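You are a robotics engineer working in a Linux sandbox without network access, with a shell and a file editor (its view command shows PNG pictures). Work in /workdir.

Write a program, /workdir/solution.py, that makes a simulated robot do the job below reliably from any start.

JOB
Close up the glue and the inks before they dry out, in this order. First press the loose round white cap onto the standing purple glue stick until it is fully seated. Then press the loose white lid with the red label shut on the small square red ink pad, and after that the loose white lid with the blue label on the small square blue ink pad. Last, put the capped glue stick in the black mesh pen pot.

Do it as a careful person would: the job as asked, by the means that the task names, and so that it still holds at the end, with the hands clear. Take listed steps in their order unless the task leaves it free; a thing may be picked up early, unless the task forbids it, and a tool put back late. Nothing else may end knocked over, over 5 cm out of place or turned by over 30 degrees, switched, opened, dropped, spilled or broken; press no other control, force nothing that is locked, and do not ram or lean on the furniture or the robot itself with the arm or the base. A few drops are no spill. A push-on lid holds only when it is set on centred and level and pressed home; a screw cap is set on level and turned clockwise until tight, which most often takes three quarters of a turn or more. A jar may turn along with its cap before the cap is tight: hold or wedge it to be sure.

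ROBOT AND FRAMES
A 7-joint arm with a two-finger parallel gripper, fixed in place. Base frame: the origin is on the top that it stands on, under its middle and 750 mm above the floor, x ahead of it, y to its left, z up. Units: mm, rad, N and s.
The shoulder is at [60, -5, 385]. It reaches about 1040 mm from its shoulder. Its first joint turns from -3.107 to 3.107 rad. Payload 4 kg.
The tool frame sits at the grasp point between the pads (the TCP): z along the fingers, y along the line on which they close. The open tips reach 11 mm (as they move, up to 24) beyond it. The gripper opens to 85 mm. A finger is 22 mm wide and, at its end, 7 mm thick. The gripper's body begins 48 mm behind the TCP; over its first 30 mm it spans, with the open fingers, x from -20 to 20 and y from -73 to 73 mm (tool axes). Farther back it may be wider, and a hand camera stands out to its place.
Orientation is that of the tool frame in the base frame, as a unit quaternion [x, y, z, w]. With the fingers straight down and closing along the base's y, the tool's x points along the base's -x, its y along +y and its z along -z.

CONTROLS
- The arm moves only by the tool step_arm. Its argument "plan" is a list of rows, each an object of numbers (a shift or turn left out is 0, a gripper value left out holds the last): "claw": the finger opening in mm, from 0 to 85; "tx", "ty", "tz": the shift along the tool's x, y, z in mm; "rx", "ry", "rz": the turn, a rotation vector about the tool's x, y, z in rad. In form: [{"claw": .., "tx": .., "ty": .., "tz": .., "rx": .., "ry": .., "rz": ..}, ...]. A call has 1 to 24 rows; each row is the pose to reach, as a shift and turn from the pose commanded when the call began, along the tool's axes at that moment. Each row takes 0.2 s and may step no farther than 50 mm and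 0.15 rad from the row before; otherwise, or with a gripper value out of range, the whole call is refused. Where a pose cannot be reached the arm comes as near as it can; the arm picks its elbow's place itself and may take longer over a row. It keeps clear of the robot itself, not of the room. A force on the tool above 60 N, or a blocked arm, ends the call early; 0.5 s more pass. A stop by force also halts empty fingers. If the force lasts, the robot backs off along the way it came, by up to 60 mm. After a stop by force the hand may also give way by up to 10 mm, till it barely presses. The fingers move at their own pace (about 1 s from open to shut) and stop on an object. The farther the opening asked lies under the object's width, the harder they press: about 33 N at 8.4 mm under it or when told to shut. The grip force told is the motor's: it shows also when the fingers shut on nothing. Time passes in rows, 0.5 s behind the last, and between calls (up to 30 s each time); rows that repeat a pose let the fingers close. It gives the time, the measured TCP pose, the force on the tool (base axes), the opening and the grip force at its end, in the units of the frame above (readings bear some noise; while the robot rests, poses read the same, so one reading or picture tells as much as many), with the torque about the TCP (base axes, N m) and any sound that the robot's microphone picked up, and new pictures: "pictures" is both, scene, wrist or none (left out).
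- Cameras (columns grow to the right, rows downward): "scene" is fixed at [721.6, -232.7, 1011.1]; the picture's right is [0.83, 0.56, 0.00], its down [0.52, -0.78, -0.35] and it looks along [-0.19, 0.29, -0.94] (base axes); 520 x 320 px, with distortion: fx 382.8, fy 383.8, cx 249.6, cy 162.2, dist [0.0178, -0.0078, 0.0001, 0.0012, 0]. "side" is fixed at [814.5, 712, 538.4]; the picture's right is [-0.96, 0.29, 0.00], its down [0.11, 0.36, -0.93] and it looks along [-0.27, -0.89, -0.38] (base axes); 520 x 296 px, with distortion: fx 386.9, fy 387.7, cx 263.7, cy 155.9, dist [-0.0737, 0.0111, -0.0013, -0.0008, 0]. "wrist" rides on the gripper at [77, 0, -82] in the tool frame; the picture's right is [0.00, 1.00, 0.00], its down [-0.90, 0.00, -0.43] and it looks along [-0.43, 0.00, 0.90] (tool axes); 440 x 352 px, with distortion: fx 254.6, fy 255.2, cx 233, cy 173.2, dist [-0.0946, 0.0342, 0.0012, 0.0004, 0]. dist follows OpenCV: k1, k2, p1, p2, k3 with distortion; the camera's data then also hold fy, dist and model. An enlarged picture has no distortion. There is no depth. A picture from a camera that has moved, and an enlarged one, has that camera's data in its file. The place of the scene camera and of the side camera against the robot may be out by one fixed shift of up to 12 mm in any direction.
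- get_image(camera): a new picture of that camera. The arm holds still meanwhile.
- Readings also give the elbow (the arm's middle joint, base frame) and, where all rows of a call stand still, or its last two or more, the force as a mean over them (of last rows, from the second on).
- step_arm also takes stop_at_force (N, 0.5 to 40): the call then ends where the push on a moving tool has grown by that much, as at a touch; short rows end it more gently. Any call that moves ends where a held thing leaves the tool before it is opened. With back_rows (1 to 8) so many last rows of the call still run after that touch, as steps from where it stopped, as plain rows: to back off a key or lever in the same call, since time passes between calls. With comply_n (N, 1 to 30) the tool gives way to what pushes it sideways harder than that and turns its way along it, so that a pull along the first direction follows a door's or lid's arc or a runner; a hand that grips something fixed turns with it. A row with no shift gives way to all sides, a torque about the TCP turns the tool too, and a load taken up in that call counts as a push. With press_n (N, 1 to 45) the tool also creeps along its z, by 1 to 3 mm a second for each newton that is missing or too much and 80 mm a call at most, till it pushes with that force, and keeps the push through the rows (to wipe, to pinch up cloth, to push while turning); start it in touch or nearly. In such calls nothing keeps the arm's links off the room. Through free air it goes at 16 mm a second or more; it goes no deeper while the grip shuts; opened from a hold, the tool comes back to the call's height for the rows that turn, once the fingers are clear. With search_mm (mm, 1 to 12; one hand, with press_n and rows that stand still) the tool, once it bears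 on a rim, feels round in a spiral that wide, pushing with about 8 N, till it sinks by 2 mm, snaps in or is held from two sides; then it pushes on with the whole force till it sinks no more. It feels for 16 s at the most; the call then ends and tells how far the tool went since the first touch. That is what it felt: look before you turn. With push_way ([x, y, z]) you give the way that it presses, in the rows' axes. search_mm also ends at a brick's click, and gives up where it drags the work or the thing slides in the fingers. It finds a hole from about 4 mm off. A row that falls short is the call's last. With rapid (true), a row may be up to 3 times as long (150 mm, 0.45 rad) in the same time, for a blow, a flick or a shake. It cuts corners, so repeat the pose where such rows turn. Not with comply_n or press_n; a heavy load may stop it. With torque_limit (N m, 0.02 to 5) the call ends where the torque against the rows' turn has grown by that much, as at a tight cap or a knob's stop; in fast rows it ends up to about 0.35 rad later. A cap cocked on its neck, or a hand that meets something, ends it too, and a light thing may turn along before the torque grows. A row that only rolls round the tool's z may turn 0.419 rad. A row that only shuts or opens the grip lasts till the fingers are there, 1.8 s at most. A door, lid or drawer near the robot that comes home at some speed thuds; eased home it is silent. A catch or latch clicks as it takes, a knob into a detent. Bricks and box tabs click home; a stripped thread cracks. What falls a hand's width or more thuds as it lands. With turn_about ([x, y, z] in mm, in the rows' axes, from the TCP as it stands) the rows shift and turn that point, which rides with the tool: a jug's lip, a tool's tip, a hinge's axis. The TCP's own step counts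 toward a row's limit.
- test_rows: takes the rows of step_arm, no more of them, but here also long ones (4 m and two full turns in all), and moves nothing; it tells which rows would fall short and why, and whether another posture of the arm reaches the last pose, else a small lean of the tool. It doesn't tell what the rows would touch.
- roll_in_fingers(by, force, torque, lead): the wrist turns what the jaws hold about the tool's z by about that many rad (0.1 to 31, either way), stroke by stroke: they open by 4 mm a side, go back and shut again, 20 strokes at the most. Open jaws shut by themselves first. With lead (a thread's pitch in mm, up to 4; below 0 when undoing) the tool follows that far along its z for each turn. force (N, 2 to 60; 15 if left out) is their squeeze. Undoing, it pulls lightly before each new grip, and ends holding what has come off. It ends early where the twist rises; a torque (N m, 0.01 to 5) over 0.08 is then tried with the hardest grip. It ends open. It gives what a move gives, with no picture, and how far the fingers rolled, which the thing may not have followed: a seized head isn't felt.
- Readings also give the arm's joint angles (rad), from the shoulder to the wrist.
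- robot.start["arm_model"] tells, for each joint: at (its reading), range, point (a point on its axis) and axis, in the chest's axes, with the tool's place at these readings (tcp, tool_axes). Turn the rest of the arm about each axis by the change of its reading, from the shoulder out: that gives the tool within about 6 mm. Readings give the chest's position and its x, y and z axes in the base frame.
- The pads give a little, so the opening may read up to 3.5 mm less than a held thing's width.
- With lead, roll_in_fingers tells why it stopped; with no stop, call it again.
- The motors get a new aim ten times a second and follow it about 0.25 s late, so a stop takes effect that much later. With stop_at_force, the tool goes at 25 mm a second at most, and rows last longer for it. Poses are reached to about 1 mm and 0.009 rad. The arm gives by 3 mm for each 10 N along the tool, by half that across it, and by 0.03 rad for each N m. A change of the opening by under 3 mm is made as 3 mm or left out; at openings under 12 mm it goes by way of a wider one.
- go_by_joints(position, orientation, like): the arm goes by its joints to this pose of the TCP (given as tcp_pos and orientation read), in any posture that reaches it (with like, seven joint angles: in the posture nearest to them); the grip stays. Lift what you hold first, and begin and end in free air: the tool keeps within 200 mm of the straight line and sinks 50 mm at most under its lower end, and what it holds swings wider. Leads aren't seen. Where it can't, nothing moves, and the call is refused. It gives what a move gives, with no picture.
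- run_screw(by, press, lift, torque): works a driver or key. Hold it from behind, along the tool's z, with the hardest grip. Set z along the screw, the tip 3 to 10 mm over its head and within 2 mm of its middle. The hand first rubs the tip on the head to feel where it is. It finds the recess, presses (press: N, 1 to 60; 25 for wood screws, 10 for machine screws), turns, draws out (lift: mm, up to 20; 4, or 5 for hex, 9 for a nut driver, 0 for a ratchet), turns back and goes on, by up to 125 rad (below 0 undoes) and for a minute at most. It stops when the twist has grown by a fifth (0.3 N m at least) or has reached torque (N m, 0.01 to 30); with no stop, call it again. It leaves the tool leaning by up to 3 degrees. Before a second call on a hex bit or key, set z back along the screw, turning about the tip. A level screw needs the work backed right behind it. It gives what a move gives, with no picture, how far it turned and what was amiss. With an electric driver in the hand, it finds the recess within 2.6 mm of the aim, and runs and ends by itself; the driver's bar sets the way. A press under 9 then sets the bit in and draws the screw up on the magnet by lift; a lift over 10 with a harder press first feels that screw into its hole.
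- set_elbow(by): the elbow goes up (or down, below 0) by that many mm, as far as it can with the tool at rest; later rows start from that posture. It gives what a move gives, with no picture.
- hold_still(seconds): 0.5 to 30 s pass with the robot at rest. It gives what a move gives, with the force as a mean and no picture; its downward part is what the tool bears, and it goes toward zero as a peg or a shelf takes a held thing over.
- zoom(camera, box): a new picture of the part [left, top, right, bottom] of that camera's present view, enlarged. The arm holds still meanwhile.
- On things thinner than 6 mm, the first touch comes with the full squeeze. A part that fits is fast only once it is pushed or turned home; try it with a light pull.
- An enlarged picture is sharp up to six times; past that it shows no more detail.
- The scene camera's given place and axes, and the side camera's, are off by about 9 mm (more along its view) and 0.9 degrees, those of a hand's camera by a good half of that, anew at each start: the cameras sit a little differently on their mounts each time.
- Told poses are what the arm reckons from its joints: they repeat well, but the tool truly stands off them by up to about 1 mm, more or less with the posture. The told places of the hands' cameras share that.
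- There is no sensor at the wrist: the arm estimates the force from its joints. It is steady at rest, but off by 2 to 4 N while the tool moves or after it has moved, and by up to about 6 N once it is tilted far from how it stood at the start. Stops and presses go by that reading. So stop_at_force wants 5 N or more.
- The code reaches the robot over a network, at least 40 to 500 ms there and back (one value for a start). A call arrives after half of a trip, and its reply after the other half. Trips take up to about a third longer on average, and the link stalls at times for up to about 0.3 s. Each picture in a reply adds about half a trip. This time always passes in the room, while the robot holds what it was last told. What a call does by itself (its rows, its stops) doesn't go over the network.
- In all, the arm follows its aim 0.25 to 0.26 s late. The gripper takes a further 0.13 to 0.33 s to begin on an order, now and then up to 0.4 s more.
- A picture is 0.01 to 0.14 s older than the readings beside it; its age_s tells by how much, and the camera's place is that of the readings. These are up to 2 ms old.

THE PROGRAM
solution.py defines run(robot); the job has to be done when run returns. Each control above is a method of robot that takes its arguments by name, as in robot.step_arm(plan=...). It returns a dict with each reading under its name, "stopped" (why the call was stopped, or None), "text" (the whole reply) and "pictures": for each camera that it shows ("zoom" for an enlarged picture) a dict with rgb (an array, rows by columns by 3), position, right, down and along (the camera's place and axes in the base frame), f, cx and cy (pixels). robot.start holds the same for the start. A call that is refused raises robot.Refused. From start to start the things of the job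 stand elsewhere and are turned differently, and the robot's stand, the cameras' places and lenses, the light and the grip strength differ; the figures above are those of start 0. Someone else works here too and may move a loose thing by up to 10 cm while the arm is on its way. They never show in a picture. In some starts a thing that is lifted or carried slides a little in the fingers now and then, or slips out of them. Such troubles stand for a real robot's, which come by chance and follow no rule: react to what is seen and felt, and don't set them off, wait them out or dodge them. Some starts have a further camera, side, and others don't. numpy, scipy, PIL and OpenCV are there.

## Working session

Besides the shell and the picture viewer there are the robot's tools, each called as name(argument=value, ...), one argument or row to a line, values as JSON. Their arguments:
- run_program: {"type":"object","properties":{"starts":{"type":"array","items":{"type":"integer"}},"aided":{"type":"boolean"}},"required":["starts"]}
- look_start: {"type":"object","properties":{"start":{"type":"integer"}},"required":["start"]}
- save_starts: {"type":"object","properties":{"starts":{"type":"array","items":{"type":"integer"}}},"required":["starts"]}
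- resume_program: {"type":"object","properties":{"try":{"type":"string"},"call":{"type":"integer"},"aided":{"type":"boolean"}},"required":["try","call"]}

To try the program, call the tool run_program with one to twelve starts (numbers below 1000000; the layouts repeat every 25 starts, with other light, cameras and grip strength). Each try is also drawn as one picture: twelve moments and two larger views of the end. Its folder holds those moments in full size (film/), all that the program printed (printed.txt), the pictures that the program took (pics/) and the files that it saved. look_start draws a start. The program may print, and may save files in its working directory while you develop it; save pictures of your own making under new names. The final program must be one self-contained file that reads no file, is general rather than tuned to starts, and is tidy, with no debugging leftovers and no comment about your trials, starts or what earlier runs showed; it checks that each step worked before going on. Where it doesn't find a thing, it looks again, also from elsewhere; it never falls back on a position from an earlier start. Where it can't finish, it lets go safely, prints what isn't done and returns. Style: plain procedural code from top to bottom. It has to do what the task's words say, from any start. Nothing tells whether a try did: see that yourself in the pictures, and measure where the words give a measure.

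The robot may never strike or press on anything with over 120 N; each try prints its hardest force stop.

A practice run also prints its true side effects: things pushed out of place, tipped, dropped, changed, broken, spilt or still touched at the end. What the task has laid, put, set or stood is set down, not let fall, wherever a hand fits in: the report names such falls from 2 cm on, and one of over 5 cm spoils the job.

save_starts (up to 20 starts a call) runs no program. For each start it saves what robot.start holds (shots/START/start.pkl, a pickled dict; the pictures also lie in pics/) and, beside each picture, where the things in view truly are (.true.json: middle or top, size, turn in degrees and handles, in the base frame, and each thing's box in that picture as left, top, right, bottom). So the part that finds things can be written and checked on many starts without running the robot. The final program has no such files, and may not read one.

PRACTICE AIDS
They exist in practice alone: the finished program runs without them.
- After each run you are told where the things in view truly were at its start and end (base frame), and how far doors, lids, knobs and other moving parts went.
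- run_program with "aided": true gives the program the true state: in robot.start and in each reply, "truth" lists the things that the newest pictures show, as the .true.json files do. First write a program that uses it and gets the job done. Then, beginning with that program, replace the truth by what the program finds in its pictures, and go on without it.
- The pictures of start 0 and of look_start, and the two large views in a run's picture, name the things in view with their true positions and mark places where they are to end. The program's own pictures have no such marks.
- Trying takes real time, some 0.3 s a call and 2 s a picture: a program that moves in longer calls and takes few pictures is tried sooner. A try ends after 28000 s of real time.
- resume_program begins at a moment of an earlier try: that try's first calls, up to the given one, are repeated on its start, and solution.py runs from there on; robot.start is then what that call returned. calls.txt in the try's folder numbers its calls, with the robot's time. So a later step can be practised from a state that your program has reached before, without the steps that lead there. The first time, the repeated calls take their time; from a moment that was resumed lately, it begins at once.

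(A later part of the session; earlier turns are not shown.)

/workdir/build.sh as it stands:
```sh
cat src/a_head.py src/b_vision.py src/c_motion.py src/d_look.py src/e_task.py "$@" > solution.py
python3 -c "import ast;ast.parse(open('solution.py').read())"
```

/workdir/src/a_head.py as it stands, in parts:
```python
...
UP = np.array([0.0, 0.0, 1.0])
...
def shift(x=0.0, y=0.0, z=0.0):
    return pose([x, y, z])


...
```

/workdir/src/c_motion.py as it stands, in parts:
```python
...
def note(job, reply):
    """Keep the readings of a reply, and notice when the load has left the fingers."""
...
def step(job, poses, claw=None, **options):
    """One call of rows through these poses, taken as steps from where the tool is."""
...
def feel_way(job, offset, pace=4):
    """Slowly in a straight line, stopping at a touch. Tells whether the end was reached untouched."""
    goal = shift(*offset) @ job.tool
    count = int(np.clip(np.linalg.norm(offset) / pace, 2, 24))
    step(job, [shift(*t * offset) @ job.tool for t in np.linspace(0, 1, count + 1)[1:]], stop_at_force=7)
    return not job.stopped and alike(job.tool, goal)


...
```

```bash
cd /workdir && for s in 11 2; do echo == $s; grep -v -E "rec |visit|fit .* F " runs/015_start$s/out.txt | cut -c1-150; done
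```

```text
== 11
calibrate 
 -> calibrate 0.95 [ 78.54   1.85 -93.52]
search 
    #46 fit pot W 0.47 c0.57 [397.8 116.5   0.3] up1.00 yaw8
    #50 fit stick W 0.69 c0.80 [375.5 259.4   0.1] up1.00 yaw-0
    #54 fit blue pad W 0.69 c0.99 [964.6  34.   -0.8] up1.00 yaw10
    #58 fit blue lid W 0.91 c0.91 [858.6   9.7  -0.6] up1.00 yaw-0
    #62 fit red pad W 0.71 c0.97 [718.7 -44.9   0.4] up1.00 yaw59
    #66 fit red lid W 0.89 c0.91 [868.8 149.8  -0.3] up1.00 yaw-0
    #70 fit cap W 0.90 c1.00 [638.7  99.9   0.1] up1.00 yaw8
 -> search True
close cap
    #73 fit stick W 0.69 c0.79 [375.5 259.3   0.2] up1.00 yaw-8
    #77 fit cap W 0.91 c1.00 [638.3  99.9   0.2] up1.00 yaw-8
  take cap [638.3  99.9  31.5] up-1.00 yaw10 swing[ 0. -0.] twist0 w25
    #78 fit cap W 0.88 c1.00 [638.7 100.1   0.2] up1.00 yaw-0
    step {'stop_at_force': 7} [639.  100.2  32.2] F [ 2.6  0.2 -0.3]  
   -> take True 24.8
  set_on_base 
    aim_at_base 
      #79 fit stick W 0.62 c0.74 [375.9 259.4   0.5] up1.00 yaw-0
      #80 fit cap W 0.78 c0.38 [376.4 260.   94.2] up1.00 yaw30
      grip True [ 1.24 -0.04 -0.26] [-0.   0.1  0. ] 24.8
     -> aim_at_base [375.1 258.9 100.2] up-1.00 yaw40 swing[-0. -0.] twist-1
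    line_up [ 0.31 -0.27 -0.1 ]
     -> line_up [-0.39  0.23 -0.6 ]
    step {'stop_at_force': 7} [375.6 259.5  97.4] F [ 1.5 -0.3  0.1]  stopped in row 14: the force on the tool changed by as much as was asked; the co
    let_go 
   -> set_on_base True
  press_home cap
    #81 fit cap W 0.89 c1.00 [374.5 259.1  68.7] up1.00 yaw22
    line_up [-0.2   0.9   0.03]
     -> line_up [-0.2   0.9   0.03]
    step {'stop_at_force': 7} [374.5 259.3 122.2] F [ 1.6 -0.3 -1.5]  stopped in row 3: the force on the tool changed by as much as was asked; the com
    step {'press_n': 10} [374.9 259.7 120.9] F [ 0.2 -1.   8.8] heard: snap 
    step {'press_n': 15} [375.2 259.9 120.8] F [-0.7 -1.6 15.2] heard: snap 
    step {'press_n': 20} [374.6 259.7 120.6] F [-0.5 -2.1 19.8] heard: snap 
    step {'press_n': 25} [374.8 259.6 120.6] F [-1.9 -2.1 26.5] heard: snap 
    step {'press_n': 30} [374.7 259.6 120.5] F [-1.6 -1.9 31.1] heard: snap 
   -> press_home True
 -> close True
close red lid
    #85 fit red pad W 0.78 c0.98 [718.9 -45.4   0.5] up1.00 yaw59
    #89 fit red lid W 0.90 c0.91 [868.8 149.6  -0.4] up1.00 yaw-0
  take red lid [864.5 149.6  23.5] up-0.91 yaw-0 swing[-5. 25.] twist11 w50
    #90 fit red lid W 0.88 c0.91 [869.  150.1  -0.1] up1.00 yaw-0
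    step {'stop_at_force': 7} [865.3 149.7  23.6] F [0.6 1.2 1.7]  
   -> take True 50.0
  set_on_base 
    aim_at_base 
      step {} [751.2  52.5  54.3] F [ 2.1  1.4 -1.8]  stopped in row 9: the held thing left the tool; the commanded pose is now the measured one
     -> aim_at_base None
    set_aside 
   -> set_on_base False
    #94 fit red pad W 0.77 c0.98 [718.9 -45.5   0.3] up1.00 yaw59
    #98 fit red lid W 0.90 c0.90 [800.6  82.4   0.2] up1.00 yaw-5
    #100 fit red lid W 0.05 c0.00 [759.3  60.8  -0. ] up1.00 yaw-17
  take red lid [798.7  82.6  24. ] up-0.98 yaw-5 swing[-2. 10.] twist11 w50
    #101 fit red lid W 0.90 c0.91 [801.   83.    0.3] up1.00 yaw-5
    #103 fit red lid W 0.90 c0.91 [801.   83.    0.3] up1.00 yaw-5
    step {'stop_at_force': 7} [798.8  83.2  23.5] F [ 1.2  2.1 -0.8]  
   -> take True 50.0
  set_on_base 
    aim_at_base 
      #104 fit red pad W 0.64 c1.00 [719.3 -44.8   0.2] up1.00 yaw59
      #105 fit red lid W 0.92 c0.70 [719.1 -45.   26.9] up1.00 yaw-31
      grip True [0.43 0.04 0.25] [ 0.  -0.1  0.1] 50.0
     -> aim_at_base [716.9 -43.4  35.5] up-0.98 yaw-31 swing[-5.  9.] twist27
    line_up [ 0.19  0.01 -0.79]
     -> line_up [ 0.19  0.01 -0.79]
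    step {'stop_at_force': 7} [717.9 -43.   36.9] F [ 1.3  0.6 -0.4]  stopped in row 7: the force on the tool changed by as much as was asked; the com
    let_go 
   -> set_on_base True
  press_home red lid
    #106 fit red lid W 0.90 c0.91 [719.2 -44.1  13.6] up1.00 yaw-31
    #108 fit red lid W 0.90 c0.91 [719.2 -44.1  13.6] up1.00 yaw-31
    #109 fit red lid W 0.90 c0.91 [719.2 -44.1  13.5] up1.00 yaw-31
    line_up [0.2  0.22 0.62]
     -> line_up [0.2  0.22 0.62]
    step {'stop_at_force': 7} [719.8 -44.3  49.2] F [2.  2.  0.2]  stopped in row 3: the force on the tool changed by as much as was asked; the comman
    step {'press_n': 10} [721.5 -44.8  48.9] F [-1.9  1.7 10.4]  
    step {'press_n': 15} [720.9 -44.6  47.7] F [-1.   0.6 13.8] heard: snap 
    step {'press_n': 20} [721.1 -44.6  47.7] F [-2.5  0.4 19.3] heard: snap 
    step {'press_n': 25} [721.1 -44.6  47.6] F [-2.   0.3 23.7] heard: snap 
    step {'press_n': 30} [721.3 -44.5  47.6] F [-3.4 -0.1 29.2] heard: snap 
   -> press_home True
 -> close True
close blue lid
    #113 fit blue pad W 0.70 c0.99 [964.7  33.8  -0.8] up1.00 yaw10
    #117 fit blue lid W 0.92 c0.91 [858.6   9.9  -0.6] up1.00 yaw-0
  take blue lid [852.1   9.9  22.5] up-0.77 yaw-0 swing[-1. 40.] twist1 w50
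    #118 fit blue lid W 0.90 c0.91 [859.  10.  -0.] up1.00 yaw-0
    step {'stop_at_force': 7} [852.8  10.8  22.6] F [ 2.  -0.9 -1.5]  
   -> take True 50.0
  set_on_base 
    aim_at_base 
      #119 fit blue pad W 0.62 c0.99 [965.2  33.8  -0.4] up1.00 yaw10
      #120 fit blue lid W 0.94 c0.91 [964.6  33.2  27.2] up1.00 yaw10
      grip True [ 0.4  -0.02 -0.22] [ 0.2 -0.8 -0.5] 50.0
     -> aim_at_base [958.   32.5  34.6] up-0.75 yaw10 swing[ 6. 41.] twist-8
    line_up [-0.3  -0.14 -0.39]
     -> line_up [-0.3  -0.14 -0.39]
    step {'stop_at_force': 7} [959.4  32.3  36.6] F [-1.1 -0.4  7.9]  
    let_go 
   -> set_on_base True
  press_home blue lid
    #121 fit blue lid W 0.87 c0.91 [965.1  33.7  13.6] up1.00 yaw11
    line_up [-0.05 -0.68  0.28]
     -> line_up [-0.05 -0.68  0.28]
    step {'stop_at_force': 7} [959.3  33.   50.4] F [ 0.1 -0.8  2.7]  
    step {'press_n': 10} [960.8  33.1  50.2] F [-2.5 -0.8  8.4]  
    step {'press_n': 15} [961.2  33.1  49.9] F [-2.8 -0.6 12.4]  
    step {'press_n': 20} [961.2  32.8  48.7] F [-3.  -0.8 17.2] heard: snap 
    step {'press_n': 25} [961.2  32.9  48.6] F [-5.4 -1.1 22.7] heard: snap 
    step {'press_n': 30} [961.6  33.   49.2] F [ 0.3 -0.4  0.4] heard: snap stopped in row 3: the arm was blocked; the commanded pose is now the measu
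   -> press_home True
 -> close True
stow_stick 
    #124 fit pot W 0.49 c0.58 [398.3 116.5   0.7] up1.00 yaw0
    #128 fit capped stick W 0.71 c0.67 [374.8 259.5   0.1] up1.00 yaw-8
  take capped stick [374.8 259.5  99.5] up-1.00 yaw39 swing[0. 0.] twist0 w25
    #129 fit capped stick W 0.66 c0.65 [375.1 259.3   0.4] up1.00 yaw-8
    step {'stop_at_force': 7} [375.  259.  100.1] F [ 4.1  0.3 -0.5] heard: snap 
   -> take True 24.4
  set_on_base 
    aim_at_base 
      #130 fit pot W 0.69 c0.99 [398.2 116.8   0.2] up1.00 yaw8
      #131 fit capped stick W 0.78 c0.72 [398.7 117.5 104.2] up1.00 yaw-37
      grip True [ 1.04 -0.48 -0.4 ] [ 0.2  0.2 -0. ] 24.4
     -> aim_at_base [396.9 116.6 103.7] up-1.00 yaw11 swing[-0. -0.] twist8
    line_up [-0.46  0.15 -0.23]
     -> line_up [-0.46  0.15 -0.23]
    step {'stop_at_force': 7} [396.  117.  104.3] F [ 3.  -0.3  0.8]  stopped in row 24: the force on the tool changed by as much as was asked; the co
    let_go 
   -> set_on_base True
  stick_in_pot 
   -> stick_in_pot True
 -> stow_stick True
set_aside 
== 2
calibrate 
 -> calibrate 0.99 [ 77.12  -0.51 -87.79]
search 
    #45 fit pot W 0.59 c0.70 [278.8  45.    0.3] up1.00 yaw-8
    #48 fit stick W 0.71 c0.82 [371.   44.7   0.2] up1.00 yaw0
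    #52 fit blue pad W 0.65 c0.98 [792.3 -97.5  -0.7] up1.00 yaw30
    #56 fit blue lid W 0.92 c0.91 [859.    9.5  -0.2] up1.00 yaw-0
    #60 fit red pad W 0.73 c1.00 [976.5  94.4  -0.4] up1.00 yaw9
    #64 fit red lid W 0.90 c0.91 [869.  149.2  -0.1] up1.00 yaw-0
    #68 fit cap W 0.94 c1.00 [638.9  99.8  -0.1] up1.00 yaw-8
 -> search True
close cap
    #71 fit stick W 0.68 c0.80 [371.   44.4   0.2] up1.00 yaw-0
    #75 fit cap W 0.94 c1.00 [638.9  99.7  -0. ] up1.00 yaw8
  take cap [638.9  99.7  31.3] up-1.00 yaw10 swing[ 0. -0.] twist-0 w25
    #76 fit cap W 0.90 c1.00 [639.4  99.8  -0. ] up1.00 yaw8
    step {'stop_at_force': 7} [638.7  99.8  30.9] F [-1.4  0.4  0.5]  
   -> take True 24.8
  set_on_base 
    aim_at_base 
      #77 fit stick W 0.73 c0.81 [371.1  44.7   0.4] up1.00 yaw-8
      #78 fit cap W 0.83 c1.00 [371.2  44.8  94.6] up1.00 yaw7
      grip True [ 0.17 -0.01 -0.2 ] [ 0.1  0.1 -0. ] 24.8
     -> aim_at_base [370.4  44.6  99.5] up-1.00 yaw9 swing[-0. -0.] twist-1
    line_up [-0.3   0.03  0.33]
     -> line_up [-0.3   0.03  0.33]
    step {'stop_at_force': 7} [370.9  44.5 100.7] F [ 1.  -1.3  0.8]  stopped in row 12: the force on the tool changed by as much as was asked; the co
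    let_go 
   -> set_on_base True
  press_home cap
    #79 fit cap W 0.91 c1.00 [371.4  44.5  69.6] up1.00 yaw8
    line_up [ 0.18  0.09 -0.07]
     -> line_up [ 0.18  0.09 -0.07]
    step {'stop_at_force': 7} [372.2  44.8 122.3] F [0.2 0.4 1.8]  stopped in row 3: the force on the tool changed by as much as was asked; the comman
    step {'press_n': 10} [372.1  44.7 122. ] F [-0.6  0.4  8.4]  
    step {'press_n': 15} [372.7  45.  121.8] F [-1.4 -0.1 14.8]  
    step {'press_n': 20} [372.9  45.  121.6] F [-0.5  0.3 19.9]  
    step {'press_n': 25} [372.3  44.8 120.6] F [ 0.3 -1.8 22.5] heard: snap 
    step {'press_n': 30} [372.3  44.9 120.5] F [-0.2 -2.2 31.3] heard: snap 
   -> press_home True
 -> close True
close red lid
    #83 fit red pad W 0.73 c0.99 [976.2  94.1  -0.4] up1.00 yaw9
    #87 fit red lid W 0.90 c0.92 [869.2 149.3  -0.1] up1.00 yaw-0
  take red lid [862.2 149.4  22.3] up-0.71 yaw-0 swing[-8. 44.] twist11 w50
    #88 fit red lid W 0.88 c0.91 [869.4 149.5  -0.1] up1.00 yaw-0
    step {'stop_at_force': 7} [862.5 149.6  22.2] F [-0.2 -0.4  0.8]  
   -> take True 50.0
  set_on_base 
    aim_at_base 
      #89 fit red pad W 0.70 c0.99 [976.2  94.4  -0.2] up1.00 yaw9
      #90 fit red lid W 0.95 c0.92 [976.1  94.4  26.8] up1.00 yaw8
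      grip True [ 0.3  -0.02  0.34] [-0.1  1.   0.1] 50.0
     -> aim_at_base [969.4  93.4  34.6] up-0.72 yaw9 swing[ 2. 44.] twist-3
    line_up [0.63 0.39 0.07]
     -> line_up [-0.27 -0.21 -0.33]
    step {'stop_at_force': 7} [971.2  94.7  36.2] F [-0.5  0.4  6. ]  
    let_go 
   -> set_on_base True
  press_home red lid
    #91 fit red lid W 0.87 c0.91 [976.9  94.7  13.4] up1.00 yaw9
    line_up [ 0.77 -1.14 -0.2 ]
     -> line_up [-0.83  0.56 -0.2 ]
    step {'stop_at_force': 7} [969.5  93.9  49.5] F [-0.9 -0.2  5.8]  
    step {'press_n': 10} [970.   94.   49.3] F [-2.3 -0.4  8.6]  
    step {'press_n': 15} [971.3  94.   48.3] F [-3.5  0.9 13.5] heard: snap 
    step {'press_n': 20} [971.3  93.9  48.2] F [-3.2  1.  17.1] heard: snap 
    step {'press_n': 25} [971.4  93.9  48. ] F [-6.3  0.4 23.5] heard: snap 
    step {'press_n': 30} [971.9  93.9  48.4] F [ 0.  -0.2  1.6] heard: snap stopped in row 3: the arm was blocked; the commanded pose is now the measu
   -> press_home True
 -> close True
close blue lid
    #95 fit blue pad W 0.66 c0.98 [792.3 -97.6  -0.5] up1.00 yaw30
    #99 fit blue lid W 0.91 c0.91 [859.2   9.3   0.1] up1.00 yaw-0
  take blue lid [855.6   9.3  24.1] up-0.94 yaw-0 swing[-0. 20.] twist1 w50
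    #100 fit blue lid W 0.88 c0.91 [859.4   9.8  -0.1] up1.00 yaw0
    step {'stop_at_force': 7} [855.6   8.8  23.3] F [-0.9 -0.9 -0.1]  
   -> take True 50.0
  set_on_base 
    aim_at_base 
      go_by_joints [-0.574, 1.543, -1.67, 0.991, -1.518, -1.342, 3.067] [785.1 -78.3 146.4] up-0.95 yaw20 [ 747.2 -124.1  145.7] up-0.94 yaw30
       -> go_by_joints False
     -> aim_at_base None
      #104 fit blue pad W 0.66 c0.98 [792.4 -97.3  -0.4] up1.00 yaw30
    aim_at_base 
      #105 fit blue pad W 0.71 c1.00 [792.4 -97.5   0.3] up1.00 yaw30
      #106 fit blue lid W 0.95 c0.91 [792.  -97.8  28.2] up1.00 yaw30
      grip True [ 0.49  0.01 -0.23] [ 0.   0.3 -0.1] 50.0
     -> aim_at_base [789.5 -99.2  35.6] up-0.94 yaw30 swing[12. 15.] twist-38
    line_up [-0.03 -0.19 -0.33]
     -> line_up [-0.03 -0.19 -0.33]
    step {'stop_at_force': 7} [790.9 -99.5  37.1] F [-0.9 -1.2  1.8]  stopped in row 7: the force on the tool changed by as much as was asked; the com
    let_go 
   -> set_on_base True
  press_home blue lid
    #107 fit blue lid W 0.90 c0.91 [792.9 -98.2  13.5] up1.00 yaw30
    line_up [ 1.15 -0.41 -0.4 ]
     -> line_up [-0.45 -0.11 -0.4 ]
    step {'stop_at_force': 7} [795.2 -98.8  50.3] F [-0.5  0.   6.9]  
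    step {'press_n': 10} [795.4 -98.8  50.1] F [-1.8  0.1  9.7]  
    step {'press_n': 15} [795.3 -98.7  49.1] F [-2.8  1.  13.2] heard: snap 
    step {'press_n': 20} [796.7 -98.6  49.1] F [-4.6  0.3 19.7] heard: snap 
    step {'press_n': 25} [796.9 -98.7  49. ] F [-5.9  0.6 24.3] heard: snap 
    step {'press_n': 30} [797.2 -98.7  49. ] F [-5.6  0.6 29. ] heard: snap 
   -> press_home True
 -> close True
stow_stick 
    #110 fit pot W 0.55 c0.62 [278.7  44.7   0.3] up1.00 yaw-8
    #113 fit capped stick W 0.74 c0.72 [371.2  44.9   0.2] up1.00 yaw-0
  take capped stick [373.2  45.2 100.5] up-0.98 yaw8 swing[ -0. -10.] twist0 w25
    #114 fit capped stick W 0.75 c0.77 [371.5  45.3   0.7] up1.00 yaw-0
    step {'stop_at_force': 7} [373.3  45.7 101.4] F [ 0.4 -0.4  0.2] heard: snap 
   -> take True 24.8
  set_on_base 
    aim_at_base 
      #115 fit pot W 0.68 c0.91 [278.6  45.    0.2] up1.00 yaw-16
      #116 fit capped stick W 0.88 c0.83 [278.5  43.7 103.4] up1.00 yaw13
      grip True [0.43 0.71 0.28] [-0.2  0.1  0.1] 24.8
     -> aim_at_base [280.2  45.5 105.5] up-0.98 yaw23 swing[ -1. -10.] twist-11
    line_up [ 0.37 -0.42  0.03]
     -> line_up [ 0.37 -0.42  0.03]
    step {'stop_at_force': 7} [280.4  45.9 106.1] F [-0.4  0.9 -0.3]  stopped in row 24: the force on the tool changed by as much as was asked; the co
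    let_go 
   -> set_on_base True
  stick_in_pot 
   -> stick_in_pot True
 -> stow_stick True
set_aside 
```

```bash
cd /workdir && for s in 5 14; do echo == $s; grep -v -E "rec |visit|fit .* F " runs/015_start$s/out.txt | cut -c1-130 | sed -n '/^close cap/,$p'; done
```

```text
== 5
close cap
    #67 fit stick W 0.54 c0.57 [864.5  91.8   0.5] up1.00 yaw8
    #71 fit cap W 0.87 c1.00 [660.8 -99.7  -0.2] up1.00 yaw8
  take cap [656.8 -99.1  32.2] up-0.94 yaw-9 swing[ 0. 20.] twist0 w25
    #72 fit cap W 0.77 c1.00 [660.3 -99.3   0.2] up1.00 yaw16
    step {'stop_at_force': 7} [656.2 -98.5  33.3] F [ 0.   1.  -1.4]  
   -> take True 24.9
  set_on_base 
    aim_at_base 
      #73 fit stick W 0.70 c0.96 [864.5  92.    1.3] up1.00 yaw-0
      #74 fit cap W 0.83 c0.98 [864.7  91.1  94.3] up1.00 yaw60
      grip True [-0.68 -0.03  0.1 ] [-0.   0.2 -0.1] 24.9
     -> aim_at_base [861.6  90.1 102.6] up-0.94 yaw35 swing[ 9. 17.] twist-28
    line_up [-0.93  0.1   0.46]
     -> line_up [ 0.27  0.1  -0.04]
    step {'stop_at_force': 7} [862.5  91.4 115.5] F [-1.1  0.2  1.5]  stopped in row 8: the force on the tool changed by as much a
    aim_at_base 
      #75 fit stick W 0.75 c0.93 [864.3  92.3   1.5] up1.00 yaw8
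      #76 fit cap W 0.72 c1.00 [864.5  91.   93.7] up1.00 yaw38
      grip True [-1.71  0.04  2.08] [-0.1  3.1 -0.1] 24.9
      #77 fit cap W 0.76 c1.00 [865.2  92.5 100.1] up1.00 yaw38
      grip True [ 1.84 -0.01 -3.57] [-0.  -3.1 -0. ] 24.9
      #78 fit cap W 0.84 c1.00 [864.3  92.6  94.6] up1.00 yaw38
      grip True [ 0.02 -0.01 -0.05] [-0. -0. -0.] 24.9
     -> aim_at_base [861.3  91.6 101.4] up-0.94 yaw13 swing[ 2. 20.] twist-6
    line_up [ 0.57 -0.43  0.92]
     -> line_up [ 0.17  0.27 -0.68]
    step {'stop_at_force': 7} [861.5  91.1 113.6] F [-0.1  0.6 -1.9]  stopped in row 9: the force on the tool changed by as much a
    aim_at_base 
      #79 fit stick W 0.76 c0.90 [864.5  92.1   1.5] up1.00 yaw0
      #80 fit cap W 0.83 c0.97 [865.1  92.7  95.9] up1.00 yaw60
      grip True [-0.01 -0.02 -0.04] [ 0.  -0.1  0. ] 24.9
     -> aim_at_base [862.   90.3 101.4] up-0.94 yaw35 swing[ 9. 17.] twist-29
    line_up [-0.69 -0.57 -0.47]
     -> line_up [0.11 0.33 0.63]
    step {'stop_at_force': 7} [862.3  90.1 114. ] F [-0.8  1.1  0.1]  stopped in row 8: the force on the tool changed by as much a
    aim_at_base 
      #81 fit stick W 0.75 c0.91 [864.8  92.1   1.7] up1.00 yaw8
      #82 fit cap W 0.83 c1.00 [865.5  92.6  95.5] up1.00 yaw38
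      grip True [-0.    0.01  0.07] [-0.   0.1 -0. ] 24.9
     -> aim_at_base [861.8  91.4 101.6] up-0.94 yaw13 swing[ 2. 19.] twist-6
    line_up [-0.72 -0.32 -0.1 ]
     -> line_up [ 0.18 -0.22  0.1 ]
    step {'stop_at_force': 7} [863.2  91.8 113.5] F [-0.3 -0.4  0.9]  stopped in row 9: the force on the tool changed by as much a
    aim_at_base 
      #83 fit stick W 0.74 c0.88 [864.8  92.3   1.4] up1.00 yaw8
      #84 fit cap W 0.84 c0.99 [865.1  92.6  95.7] up1.00 yaw53
      grip True [-0.01  0.01 -0.07] [-0.  -0.1 -0. ] 24.9
     -> aim_at_base [862.1  90.8 101.2] up-0.94 yaw28 swing[ 7. 18.] twist-21
    line_up [-0.07 -0.11 -0.24]
     -> line_up [-0.07 -0.11 -0.24]
    step {'stop_at_force': 7} [862.3  90.6 101.1] F [0.3 0.  4.1]  
    let_go 
   -> set_on_base True
  press_home cap
    #85 fit cap W 0.92 c1.00 [866.   92.2  69.3] up1.00 yaw53
    line_up [0.27 0.41 2.3 ]
     -> line_up [0.27 0.41 2.3 ]
    step {'stop_at_force': 7} [865.7  92.1 124.1] F [-1.5  0.   4.3]  
    step {'press_n': 10} [867.2  92.1 124.1] F [-1.3 -0.1  8.9]  
    step {'press_n': 15} [866.6  92.  123.8] F [-2.4  0.  12.8]  
    step {'press_n': 20} [867.2  92.1 122.7] F [-2.5  0.5 17.8] heard: snap 
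    step {'press_n': 25} [867.3  91.7 122.6] F [-2.8  0.9 22.9] heard: snap 
    step {'press_n': 30} [867.   91.9 122.5] F [-3.6  0.4 28. ] heard: snap 
   -> press_home True
 -> close True
close red lid
    #89 fit red pad W 0.68 c0.99 [ 571.5 -181.6   -0.4] up1.00 yaw21
    #93 fit red lid W 0.89 c0.91 [ 430.9 -149.8    0. ] up1.00 yaw-180
  take red lid [ 430.9 -149.8   22.9] up-1.00 yaw0 swing[0. 0.] twist-22 w50
    #94 fit red lid W 0.84 c0.92 [ 430.1 -149.8    0.2] up1.00 yaw-180
    step {'stop_at_force': 7} [ 430.2 -149.5   23.3] F [1.  0.4 0.1]  
   -> take True 49.9
  set_on_base 
    aim_at_base 
      #95 fit red pad W 0.79 c1.00 [ 571.1 -181.4    0.3] up1.00 yaw21
      #96 fit red lid W 0.88 c0.67 [ 571.6 -181.3   27.6] up1.00 yaw-160
      grip True [-0.19  0.02  0.01] [-0.  -0.   0.3] 49.9
     -> aim_at_base [ 571.3 -181.4   35.4] up-1.00 yaw20 swing[-0. -0.] twist-40
    line_up [-0.34  0.06 -0.52]
     -> line_up [-0.34  0.06 -0.52]
    step {'stop_at_force': 7} [ 571.9 -181.5   36.9] F [0.6 0.1 0.5]  stopped in row 7: the force on the tool changed by as much a
    let_go 
   -> set_on_base True
  press_home red lid
    #97 fit red lid W 0.72 c0.78 [ 571.9 -181.6   13.5] up1.00 yaw-159
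    line_up [0.29 0.   0.67]
     -> line_up [0.29 0.   0.67]
    step {'stop_at_force': 7} [ 572.9 -182.    49. ] F [0.1 1.1 1.1]  stopped in row 3: the force on the tool changed by as much a
    step {'press_n': 10} [ 573.3 -182.2   48.6] F [-1.1  1.5 10.4]  
    step {'press_n': 15} [ 573.4 -182.1   48.6] F [-3.1  2.  15.9]  
    step {'press_n': 20} [ 573.1 -182.    47.6] F [-4.1  2.8 19.6] heard: snap 
    step {'press_n': 25} [ 573.3 -182.1   47.5] F [-4.   2.9 24.4] heard: snap 
    step {'press_n': 30} [ 573.6 -182.2   47.4] F [-5.9  3.4 29.9] heard: snap 
   -> press_home True
 -> close True
close blue lid
    #101 fit blue pad W 0.76 c0.98 [568.4 -78.5  -0.5] up1.00 yaw66
    #105 fit blue lid W 0.91 c0.91 [440.8  -9.5   0.2] up1.00 yaw-180
  take blue lid [440.8  -9.5  23.1] up-1.00 yaw0 swing[0. 0.] twist-1 w50
    #106 fit blue lid W 0.83 c0.91 [440.3  -9.7   0.3] up1.00 yaw180
    step {'stop_at_force': 7} [440.2  -9.8  23.2] F [ 1.3  0.1 -0.7]  
   -> take True 49.9
  set_on_base 
    aim_at_base 
      #107 fit blue pad W 0.82 c0.99 [568.2 -78.7   0.2] up1.00 yaw66
      #108 fit blue lid W 0.94 c0.78 [568.6 -78.   23.1] up1.00 yaw155
      grip True [-0.57 -0.02  4.41] [-0.2  0.8  0.3] 49.9
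      #109 fit blue lid W 0.91 c0.74 [568.5 -78.5  26.9] up1.00 yaw156
      grip True [ 0.02  0.02 -0.01] [-0.1  0.   0. ] 49.9
     -> aim_at_base [569.2 -79.1  39.5] up-1.00 yaw-24 swing[ 0. -1.] twist15
    line_up [-0.47 -1.26 -0.5 ]
     -> line_up [-0.17  0.44  0.7 ]
    step {'stop_at_force': 7} [569.8 -78.9  41. ] F [ 0.7 -0.2  0.3]  stopped in row 7: the force on the tool changed by as much a
    let_go 
   -> set_on_base True
  press_home blue lid
    #110 fit blue lid W 0.67 c0.79 [569.4 -78.3  13.6] up1.00 yaw156
    line_up [1.24 0.22 1.08]
     -> line_up [-0.66  0.32 -0.62]
    step {'stop_at_force': 7} [569.8 -77.8  49.1] F [0.1 0.  2.3]  stopped in row 3: the force on the tool changed by as much as w
    step {'press_n': 10} [570.1 -78.2  48.8] F [-1.2  0.6 10.5]  
    step {'press_n': 15} [570.2 -78.2  48.7] F [-2.2 -0.3 14.2]  
    step {'press_n': 20} [570.5 -78.3  48.6] F [-2.8  0.3 19.6]  
    step {'press_n': 25} [570.  -78.1  47.3] F [-3.9 -0.3 24.4] heard: snap 
    step {'press_n': 30} [570.3 -78.1  47.2] F [-5.8 -0.2 30.4] heard: snap 
   -> press_home True
 -> close True
stow_stick 
    #113 fit pot W 0.53 c0.60 [820.8  19.8   0.5] up1.00 yaw-8
    #116 fit capped stick W 0.49 c0.36 [867.3  91.9   0.1] up1.00 yaw8
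  take capped stick [863.6  90.4 100.4] up-0.94 yaw21 swing[ 5. 19.] twist-15 w25
    #118 fit capped stick W 0.60 c0.53 [867.1  92.4   0.3] up1.00 yaw16
    step {'stop_at_force': 7} [863.6  90.2 101.4] F [-0.7  0.5 -1.4] heard: snap 
   -> take True 24.9
  set_on_base 
    aim_at_base 
      #119 fit pot W 0.65 c0.88 [820.8  20.2   0.6] up1.00 yaw-0
      #120 fit capped stick W 0.53 c0.40 [811.8  22.2 120.5] up0.99 yaw-15
      grip True [ -3.49   0.18 -18.65] [-0.  -9.7 -0. ] 24.9
      #121 fit capped stick W 0.79 c0.89 [832.4  18.1  92.2] up0.99 yaw-16
      grip True [ 3.69 -0.03 15.92] [0.2 9.2 0.4] 24.9
      #122 fit capped stick W 0.82 c0.92 [821.1  20.1 100.3] up1.00 yaw-15
      grip True [-1.   -0.15  2.68] [0.1 0.3 0.2] 24.9
     -> aim_at_base [817.8  20.7 105.4] up-0.94 yaw-10 swing[-4. 19.] twist11
    line_up [ 0.3   0.18 -0.12]
     -> line_up [ 0.3   0.18 -0.12]
    step {'stop_at_force': 7} [819.3  20.4 104.6] F [-0.8  1.1  4.6]  
    let_go 
   -> set_on_base True
  stick_in_pot 
   -> stick_in_pot True
 -> stow_stick True
set_aside 
== 14
close cap
    #71 fit stick W 0.64 c0.75 [339.8 225.8   0.1] up1.00 yaw0
    #75 fit cap W 0.92 c1.00 [639.6  99.2  -0.1] up1.00 yaw8
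  take cap [639.6  99.2  31.3] up-1.00 yaw10 swing[ 0. -0.] twist-0 w25
    #76 fit cap W 0.85 c1.00 [639.4  99.9  -0.2] up1.00 yaw0
    step {'stop_at_force': 7} [639.4  99.9  30.9] F [-3.1 -2.4  2.9]  
   -> take True 24.8
  set_on_base 
    aim_at_base 
      #77 fit stick W 0.66 c0.73 [339.4 226.1   0.1] up1.00 yaw8
      #78 fit cap W 0.82 c0.51 [340.2 225.9  93.6] up1.00 yaw23
      grip True [ 0.04  0.08 -0.13] [ 0.1  0.1 -0. ] 24.8
     -> aim_at_base [339.5 226.1  99.4] up-1.00 yaw32 swing[ 0. -0.] twist7
    line_up [-0.18 -0.37  0.27]
     -> line_up [-0.18 -0.07 -0.33]
    step {'stop_at_force': 7} [339.7 226.7 100.3] F [-0.3 -1.   4.1]  stopped in row 13: the force on the tool changed by as much 
    let_go 
   -> set_on_base True
  press_home cap
    #79 fit cap W 0.87 c1.00 [339.7 226.7  69.4] up1.00 yaw32
    line_up [ 0.04 -1.   -0.71]
     -> line_up [-0.06  0.1  -0.01]
    step {'stop_at_force': 7} [340.8 226.5 121.9] F [-0.4 -1.2  1.9]  stopped in row 3: the force on the tool changed by as much a
    step {'press_n': 10} [341.  227.  121.5] F [-1.  -1.7 11.1]  
    step {'press_n': 15} [341.1 227.  121.4] F [-1.  -1.9 15.9]  
    step {'press_n': 20} [340.6 226.5 120.6] F [-1.  -1.6 18.9] heard: snap 
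    step {'press_n': 25} [340.8 226.7 120.6] F [-2.3 -2.3 24.8] heard: snap 
    step {'press_n': 30} [340.8 226.7 120.4] F [-2.6 -2.4 31. ] heard: snap 
   -> press_home True
 -> close True
close red lid
    #83 fit red pad W 0.73 c0.99 [711.6 169.3  -0.3] up1.00 yaw13
    #87 fit red lid W 0.89 c0.91 [869.1 148.9  -0.2] up1.00 yaw-0
  take red lid [864.8 148.9  23.7] up-0.91 yaw-0 swing[-5. 25.] twist11 w50
    #88 fit red lid W 0.89 c0.91 [869.1 149.8  -0.1] up1.00 yaw-0
    step {'stop_at_force': 7} [864.7 149.4  23. ] F [-2.8 -2.7  1.2]  
   -> take True 50.0
  set_on_base 
    aim_at_base 
      #89 fit red pad W 0.71 c1.00 [711.2 169.7  -0.2] up1.00 yaw13
      #90 fit red lid W 0.96 c0.91 [711.  169.5  18.4] up1.00 yaw13
      grip True [-4.04  0.01  7.98] [ 0.1 -4.8 -0.1] 50.0
      #91 fit red lid W 0.94 c0.91 [711.2 169.6  26.9] up1.00 yaw13
      grip True [ 0.12  0.   -0.04] [ 0.1  0.4 -0. ] 50.0
     -> aim_at_base [703.9 168.   44.3] up-0.87 yaw13 swing[-1. 29.] twist2
    line_up [0.6  0.61 0.91]
     -> line_up [ 0.   -0.09  0.11]
    step {'stop_at_force': 7} [704.6 168.1  45.5] F [-2.6 -3.2  1. ]  stopped in row 7: the force on the tool changed by as much a
    let_go 
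   -> set_on_base True
  press_home red lid
    #92 fit red lid W 0.88 c0.91 [710.8 168.7  13.2] up1.00 yaw13
    line_up [-0.27  1.14  0.31]
     -> line_up [-0.17  0.34 -0.09]
    step {'stop_at_force': 7} [712.4 169.5  48.8] F [-3.7 -1.8  7.4]  
    step {'press_n': 10} [713.2 169.6  48.7] F [-4.5 -1.4  9.4]  
    step {'press_n': 15} [712.8 169.5  47.5] F [-4.4 -1.7 12.9] heard: snap 
    step {'press_n': 20} [713.  169.6  47.3] F [-7.4 -2.4 20.3] heard: snap 
    step {'press_n': 25} [713.3 169.7  47.3] F [-7.  -2.9 23.8] heard: snap 
    step {'press_n': 30} [713.3 169.6  47.1] F [-8.1 -2.9 29. ] heard: snap 
   -> press_home True
 -> close True
close blue lid
    #96 fit blue pad W 0.55 c0.98 [913.2 -91.   -0.8] up1.00 yaw42
    #100 fit blue lid W 0.91 c0.91 [858.9   8.9  -0.4] up1.00 yaw-0
  take blue lid [851.9   8.9  22. ] up-0.71 yaw-0 swing[-1. 45.] twist1 w50
    #101 fit blue lid W 0.89 c0.91 [859.2   9.4  -0.4] up1.00 yaw-0
    step {'stop_at_force': 7} [851.5   9.2  21.8] F [-1.7 -1.9  2.3]  
   -> take True 50.0
  set_on_base 
    aim_at_base 
      #102 fit blue pad W 0.77 c0.99 [913.  -90.   -0.4] up1.00 yaw42
      #103 fit blue lid W 0.96 c0.91 [913.4 -90.6  26.8] up1.00 yaw-48
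      grip True [-0.06  0.    0.25] [-0.1 -0.5  0.2] 50.0
     -> aim_at_base [907.8 -84.3  34.6] up-0.70 yaw-48 swing[-30.  34.] twist42
    line_up [-0.32 -0.34  0.46]
     -> line_up [-0.32 -0.34  0.46]
    step {'stop_at_force': 7} [909.5 -84.6  35.9] F [-3.3 -3.6  6.3]  
    let_go 
   -> set_on_base True
  press_home blue lid
    #104 fit blue lid W 0.89 c0.91 [913.7 -90.4  13.1] up1.00 yaw-48
    line_up [ 0.13 -0.41  1.08]
     -> line_up [ 0.13 -0.41  1.08]
    step {'stop_at_force': 7} [909.6 -90.6  51. ] F [-1.2  0.   2.6]  stopped in row 3: the force on the tool changed by as much a
    step {'press_n': 10} [910.6 -90.9  50.7] F [-3.1  0.1  7.6]  
    step {'press_n': 15} [911.7 -90.9  50.4] F [-3.9 -0.4 12.5]  
    step {'press_n': 20} [911.7 -90.9  50.2] F [-5.2  0.4 19. ]  
    step {'press_n': 25} [911.5 -90.9  50.1] F [-3.2 -0.1 22.5]  
    step {'press_n': 30} [911.1 -90.8  49.2] F [-4.8 -0.1 27.7] heard: snap 
    step {'press_n': 35} [911.6 -90.9  49.5] F [-1.9 -1.   5.3] heard: snap stopped in row 3: the arm was blocked; the commanded p
   -> press_home True
 -> close True
stow_stick 
    #107 fit pot W 0.54 c0.56 [329.9 111.9   0.4] up1.00 yaw8
    #110 fit capped stick W 0.60 c0.59 [339.3 226.   -0. ] up1.00 yaw-0
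  take capped stick [339.3 226.   99.3] up-1.00 yaw39 swing[ 0. -0.] twist-0 w25
    #111 fit capped stick W 0.60 c0.60 [339.3 226.5   0.1] up1.00 yaw-8
    step {'stop_at_force': 7} [339.4 226.7 100.1] F [-1.4 -2.2  1.9] heard: snap 
   -> take True 24.8
  set_on_base 
    aim_at_base 
      #112 fit pot W 0.65 c0.91 [329.8 111.9   0.2] up1.00 yaw-0
      #113 fit capped stick W 0.82 c0.72 [330.7 111.8 103.9] up1.00 yaw-16
      grip True [ 0.53 -0.29 -0.03] [ 0.3  0.2 -0. ] 24.8
     -> aim_at_base [329.5 111.7 104.2] up-1.00 yaw32 swing[-0. -0.] twist-9
    line_up [-0.7  -0.25  0.2 ]
     -> line_up [-0.7  -0.25  0.2 ]
    step {'stop_at_force': 7} [329.  112.  104.2] F [-1.5 -2.8  2.3]  stopped in row 24: the force on the tool changed by as much 
    let_go 
   -> set_on_base True
  stick_in_pot 
   -> stick_in_pot True
 -> stow_stick True
set_aside 
```

```bash
cd /workdir && sed -n 118,150p runs/015_start2/calls.txt | cut -c1-220; grep -n "def press_home" -A45 src_v1/e_task.py
```

```text
118 186.9 s get_image
119 187.8 s zoom
120 190.3 s step_arm
121 192.5 s step_arm
122 192.9 s zoom
123 194.3 s step_arm
124 197.1 s step_arm
125 198.8 s step_arm
126 201.7 s step_arm
127 204.1 s step_arm
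128 206.0 s step_arm
129 207.2 s step_arm
130 208.9 s step_arm
131 211.9 s step_arm
132 212.5 s get_image
133 213.3 s zoom
134 220.6 s step_arm
135 221.0 s zoom
136 222.9 s step_arm
137 223.4 s zoom
138 225.3 s step_arm
139 227.9 s step_arm
140 229.5 s step_arm
141 231.0 s step_arm
142 231.5 s zoom
143 233.3 s step_arm
144 235.7 s step_arm
145 237.0 s step_arm
146 239.1 s step_arm
147 241.2 s step_arm
148 242.8 s step_arm
149 244.3 s step_arm
150 246.0 s step_arm
174:def press_home(job, name, base):
175-    """Press on the middle of a cap or lid with the shut fingers. Tells whether it took."""
176-    frame = measure(job, name, job.places[name], span=5)
177-    if frame is None:
178-        return False
179-    job.places[name] = frame
180-    top = carry_points(frame, THINGS[name][0][-1][2] * UP)
181-    points = obstacles(job, name, base)
182-    options = [grasp_pose(top, bearing(top) + heading, lean, 0, top[2], top[2] + 0.6)
183-               for heading in np.radians(np.arange(-90, 91, 15)) for lean in LEANS]
184-    tool = min(options, key=lambda option: strain(option, 0, points) + 0.3 * strain(shift(z=30) @ option, 0, points))
185-    if not travel(job, shift(z=10) @ tool, 0):
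186-        return False
187-    line_up(job, shift(z=10) @ tool, 1.0)
188-    rest = job.force.copy()
189-    feel_way(job, shift(z=-15) @ job.tool, 6)
190-    touch, depth = job.tool.copy(), np.zeros(3)
191-    print("   touch", (touch[:3, 3] - tool[:3, 3]).round(2), job.force, job.sounds)
192-    for _ in range(14):
193-        push = np.r_[0.8 * (touch[:2, 3] - job.tool[:2, 3]), -3.0]
194-        step(job, [shift(*push) @ job.tool] * 2)
195-        depth += push
196-        print("   press", (job.tool[:3, 3] - touch[:3, 3]).round(2), (job.force - rest).round(1), job.sounds, job.stopped)
197-        if job.stopped or job.force[2] - rest[2] > 46:
198-            break
199-    step(job, [shift(*-depth * t) @ job.tool for t in (0.33, 0.67, 1)] + [shift(*15 * UP - depth) @ job.tool])
200-    move(job, [job.tool @ shift(z=-35)], 60)
201-    frame = measure(job, name, frame, span=5)
202-    print("   sounds", job.sounds)
203-    return job.sounds.rfind("snap") > job.sounds.rfind("pop")
204-
205-
206-def put(job, name, base):
207-    for _ in range(4):
208-        if not (locate(job, base) and locate(job, name)):
209-            return False
210-        if take(job, name, base) and set_on(job, base):
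211-            return base == "pot" or press_home(job, name, base)
212-        if job.held:
213-            return False
214-    return False
215-
216-
217-def run(robot):
218-    pictures = robot.start["pictures"]
219-    job = SimpleNamespace(robot=robot, places={}, held=None, sounds="", blocked=[])
```

```bash
cd /workdir && cat src/x_exp.py; awk '{print}' runs/015_start2/calls.txt | sed -n 84,116p | cut -c1-100; ls runs/015_start2
```

```text
import pickle
np.set_printoptions(suppress=True, linewidth=200, precision=2)
def resumed(robot):
    job = SimpleNamespace(robot=robot, places={}, held=None, sounds="", blocked=[])
    note(job, robot.hold_still(seconds=0.5))
    pictures = {c: robot.get_image(camera=c)["pictures"][c] for c in ("scene", "side", "wrist")}
    job.lenses = {camera: make_view(pictures[camera], camera_pose(pictures[camera])) for camera in pictures}
    job.mount = job.told_mount = inverse(job.tool) @ camera_pose(pictures["wrist"])
    calibrate(job)
    return job
_mv = make_view
def make_view(p, c):
    v = _mv(p, c); v.picture = p
    return v
def run(robot):
    job = resumed(robot)
    out = []
    f = shift(543, -19, 0) @ turn(z=np.radians(-14))
    for h, lean in ((0, 0), (0, 0.4), (0, 0.8), (0.9, 0), (-0.8, -0.2)):
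        tool = shift(543, -19, 6) @ hand_axes(h, lean) @ shift(10, 0, -90)
        tool = shift(z=max(0, 135 - tool[2, 3])) @ tool
        move(job, [tool])
        v = zoom_on(job, "wrist", carry_points(f, all_rings(LID)), 8)
        out.append((v.picture, v.camera))
    pickle.dump(out, open("data.pkl", "wb"))
84 128.9 s step_arm
85 129.4 s zoom
86 130.8 s step_arm
87 133.6 s step_arm
88 135.8 s step_arm
89 139.2 s step_arm
90 139.7 s zoom
91 142.0 s step_arm
92 142.5 s zoom
93 144.4 s step_arm
94 146.6 s step_arm
95 148.7 s step_arm
96 151.1 s step_arm
97 152.4 s step_arm
98 154.0 s step_arm
99 155.4 s step_arm
100 155.9 s zoom
101 158.3 s step_arm
102 160.0 s step_arm
103 161.4 s step_arm
104 163.7 s step_arm
105 165.2 s step_arm
106 166.7 s step_arm
107 168.3 s step_arm
108 169.8 s step_arm
109 171.4 s step_arm
110 173.6 s step_arm
111 175.8 s step_arm
112 177.8 s step_arm
113 179.2 s step_arm
114 182.3 s step_arm
115 182.9 s get_image
116 183.7 s zoom
calls.txt
film
film.png
log.pkl
out.txt
pics
printed.txt
solution.py
```

```bash
cd /workdir && cat > src/x_exp.py <<'EOF'

np.set_printoptions(suppress=True, linewidth=200, precision=2)
def run(robot):
    job = SimpleNamespace(robot=robot, places={}, held=None, sounds="")
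    note(job, robot.hold_still(seconds=0.5))
    print(job.tool[:3, 3], job.joints)
    feel_way(job, -15 * UP)
    touch, depth = job.tool.copy(), np.zeros(3)
    print("touch", touch[:3, 3], job.force)
    def show(tag): print(tag, depth, job.tool[:3, 3] - touch[:3, 3], job.force, job.sounds, job.stopped)
    for k in range(6):
        push = np.r_[0.8 * (touch[:2, 3] - job.tool[:2, 3]), -4.0]
        step(job, [shift(*push) @ job.tool])
        depth += push
        show("p")
    for k in range(8):
        push = np.r_[0.8 * (touch[:2, 3] - job.tool[:2, 3]), -6.0]
        step(job, [shift(*push) @ job.tool])
        depth += push
        show("q")
        if job.stopped: break
    if not job.stopped:
        step(job, [shift(*-depth * t) @ job.tool for t in (0.2, 0.4, 0.6, 0.8, 1, 1, 1)])
        show("r")
    step(job, [shift(z=z) @ job.tool for z in (5, 10, 15)])
    show("e")
EOF
sh build.sh src/x_exp.py
```

```text
(no output)
```

resume_program(
  try="015_start2",
  call=103,
)

```text
start 2: the program ran to its end; ended at 175 s after 10 calls; force stops 0; side effects: none; picture: runs/016_start2/film.png
truly, at the start (base frame, mm): purple glue stick middle [372.0, 45.0, 44.0], turned -101.0 degrees; red ink pad middle [977.0, 95.0, 10.0], turned -171.0 degrees; blue ink pad middle [793.0, -97.0, 10.0], turned 120.0 degrees; pen pot middle [280.0, 45.0, 49.0], turned -40.0 degrees; kraft card offcut middle [240.0, 425.0, 0.0], its own corners [[200.0, 431.0, 0.0], [255.0, 388.0, 0.0], [280.0, 419.0, 0.0], [225.0, 462.0, 0.0]], 100% lying open; brown ink pad lid middle [538.0, 522.0, 18.0], turned 33.0 degrees; brown ink pad middle [538.0, 522.0, 10.0], turned 33.0 degrees; red marker middle [425.0, 623.0, 6.0], turned 93.0 degrees; gift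 box roof middle [240.0, 651.0, 69.0], turned to -0.0 degrees (shut 0.0, open 200.0); white card scrap middle [589.0, 283.0, 0.0], its own corners [[535.0, 241.0, 0.0], [643.0, 241.0, 0.0], [644.0, 325.0, 0.0], [536.0, 325.0, 0.0]], 100% lying open; red marker cap middle [483.0, 628.0, 7.0], turned 93.0 degrees; woof word stamp middle [165.0, 265.0, 10.0], turned 180.0 degrees; brown marker middle [431.0, 655.0, 6.0], turned 86.0 degrees; stamping platform lid middle [160.0, 245.0, 14.0], turned to -0.3 degrees (shut 0.0, open 180.0); gold ink pad lid middle [628.0, 556.0, 18.0], turned -21.0 degrees; brown marker cap middle [489.0, 653.0, 7.0], turned 86.0 degrees
truly, at the end (base frame, mm): purple glue stick middle [372.0, 45.0, 44.0], turned -101.0 degrees; red ink pad middle [982.0, 95.0, 10.0], turned -166.0 degrees; blue ink pad middle [793.0, -97.0, 10.0], turned 120.0 degrees; pen pot middle [280.0, 45.0, 49.0], turned -40.0 degrees; red ink pad lid middle [982.0, 95.0, 18.0], turned 9.0 degrees; stamp scrubbing pad middle [1010.0, 220.0, 7.0], turned 0.0 degrees; blue ink pad lid middle [860.0, 10.0, 6.0], turned 0.0 degrees; stamp case lid middle [1015.0, 369.0, 16.0], turned to -0.0 degrees (shut 0.0, open 178.0); stamp case middle [1015.0, 367.0, 5.0], turned 0.0 degrees; bone stamp middle [973.0, 390.0, 6.0], turned 0.0 degrees; small acrylic block middle [720.0, 286.0, 12.0], turned 5.0 degrees; stamp cleaner mister middle [1175.0, 350.0, 50.0], turned 0.0 degrees; black ink pad middle [803.0, 380.0, 11.0], turned -19.0 degrees; black ink pad lid middle [803.0, 380.0, 6.0], turned -19.0 degrees; heat tool middle [1300.0, 272.0, 25.0], turned 0.0 degrees; dog stamp middle [701.0, 372.0, 19.0], turned 0.0 degrees
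truly, parts that move: gift box roof turns from 0 (shut) to 200 (open) degrees: -0 at the start, -0 to -0 on the way, -0 at the end; stamping platform lid turns from 0 (shut) to 180 (open) degrees: -0.3 at the start, -0.3 to -0.3 on the way, -0.3 at the end; stamp case lid turns from 0 (shut) to 178 (open) degrees: -0 at the start, -0 to -0 on the way, -0 at the end
[967.8  92.8  57.7] [-0.079, 1.571, -0.833, 0.59, -1.761, -0.464, 2.529]
touch [970.2  93.3  49.6] [-1.3 -0.4  6. ]
p [ 0.  0. -4.] [ 1.  -0.3 -0.5] [-2.8 -1.   9.3]  None
p [-0.8   0.24 -8.  ] [ 1.4 -0.2 -0.7] [-1.7 -1.1 11.1]  None
p [ -1.92   0.4  -12.  ] [ 1.7 -0.4 -1.5] [-1.8  0.2 14. ] heard: snap None
p [ -3.28   0.72 -16.  ] [ 1.7 -0.4 -1.6] [-2.5 -0.5 17.2] heard: snap None
p [ -4.64   1.04 -20.  ] [ 1.7 -0.4 -1.7] [-3.  -0.4 20.5] heard: snap None
p [ -6.     1.36 -24.  ] [ 1.7 -0.4 -1.8] [-3.1 -0.9 23.1] heard: snap None
q [ -7.36   1.68 -30.  ] [ 2.2 -0.3 -1.4] [ 0.  -0.5  2.7] heard: snap stopped in row 1: the arm was blocked; the commanded pose is now the measured one
e [ -7.36   1.68 -30.  ] [ 1.3 -0.6 11.9] [-0.9 -1.1  0. ] heard: snap None
```

```bash
cd /workdir && cat > src/x_exp.py <<'EOF'

np.set_printoptions(suppress=True, linewidth=200, precision=2)
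def run(robot):
    job = SimpleNamespace(robot=robot, places={}, held=None, sounds="")
    note(job, robot.hold_still(seconds=0.5))
    start = job.tool.copy()
    def show(tag): print(tag, job.tool[:3, 3] - touch[:3, 3], job.force, job.sounds, job.stopped)
    way = np.array([-0.25, 0.04, -1])
    for depths in ([10, 20, 40, 20, 10, 0], [10, 20, 40, 40, 20, 10, 0], [10, 20, 55, 55, 20, 10, 0], [10, 25, 70, 70, 25, 10, 0], [15, 45, 90, 90, 45, 10, 0]):
        feel_way(job, -15 * UP)
        touch = job.tool.copy()
        print("touch", touch[:3, 3], job.force)
        step(job, [shift(*way * d) @ job.tool for d in depths])
        show(depths)
        step(job, [shift(z=z) @ job.tool for z in (5, 10)])
        show("up")
EOF
sh build.sh src/x_exp.py
```

```text
(no output)
```

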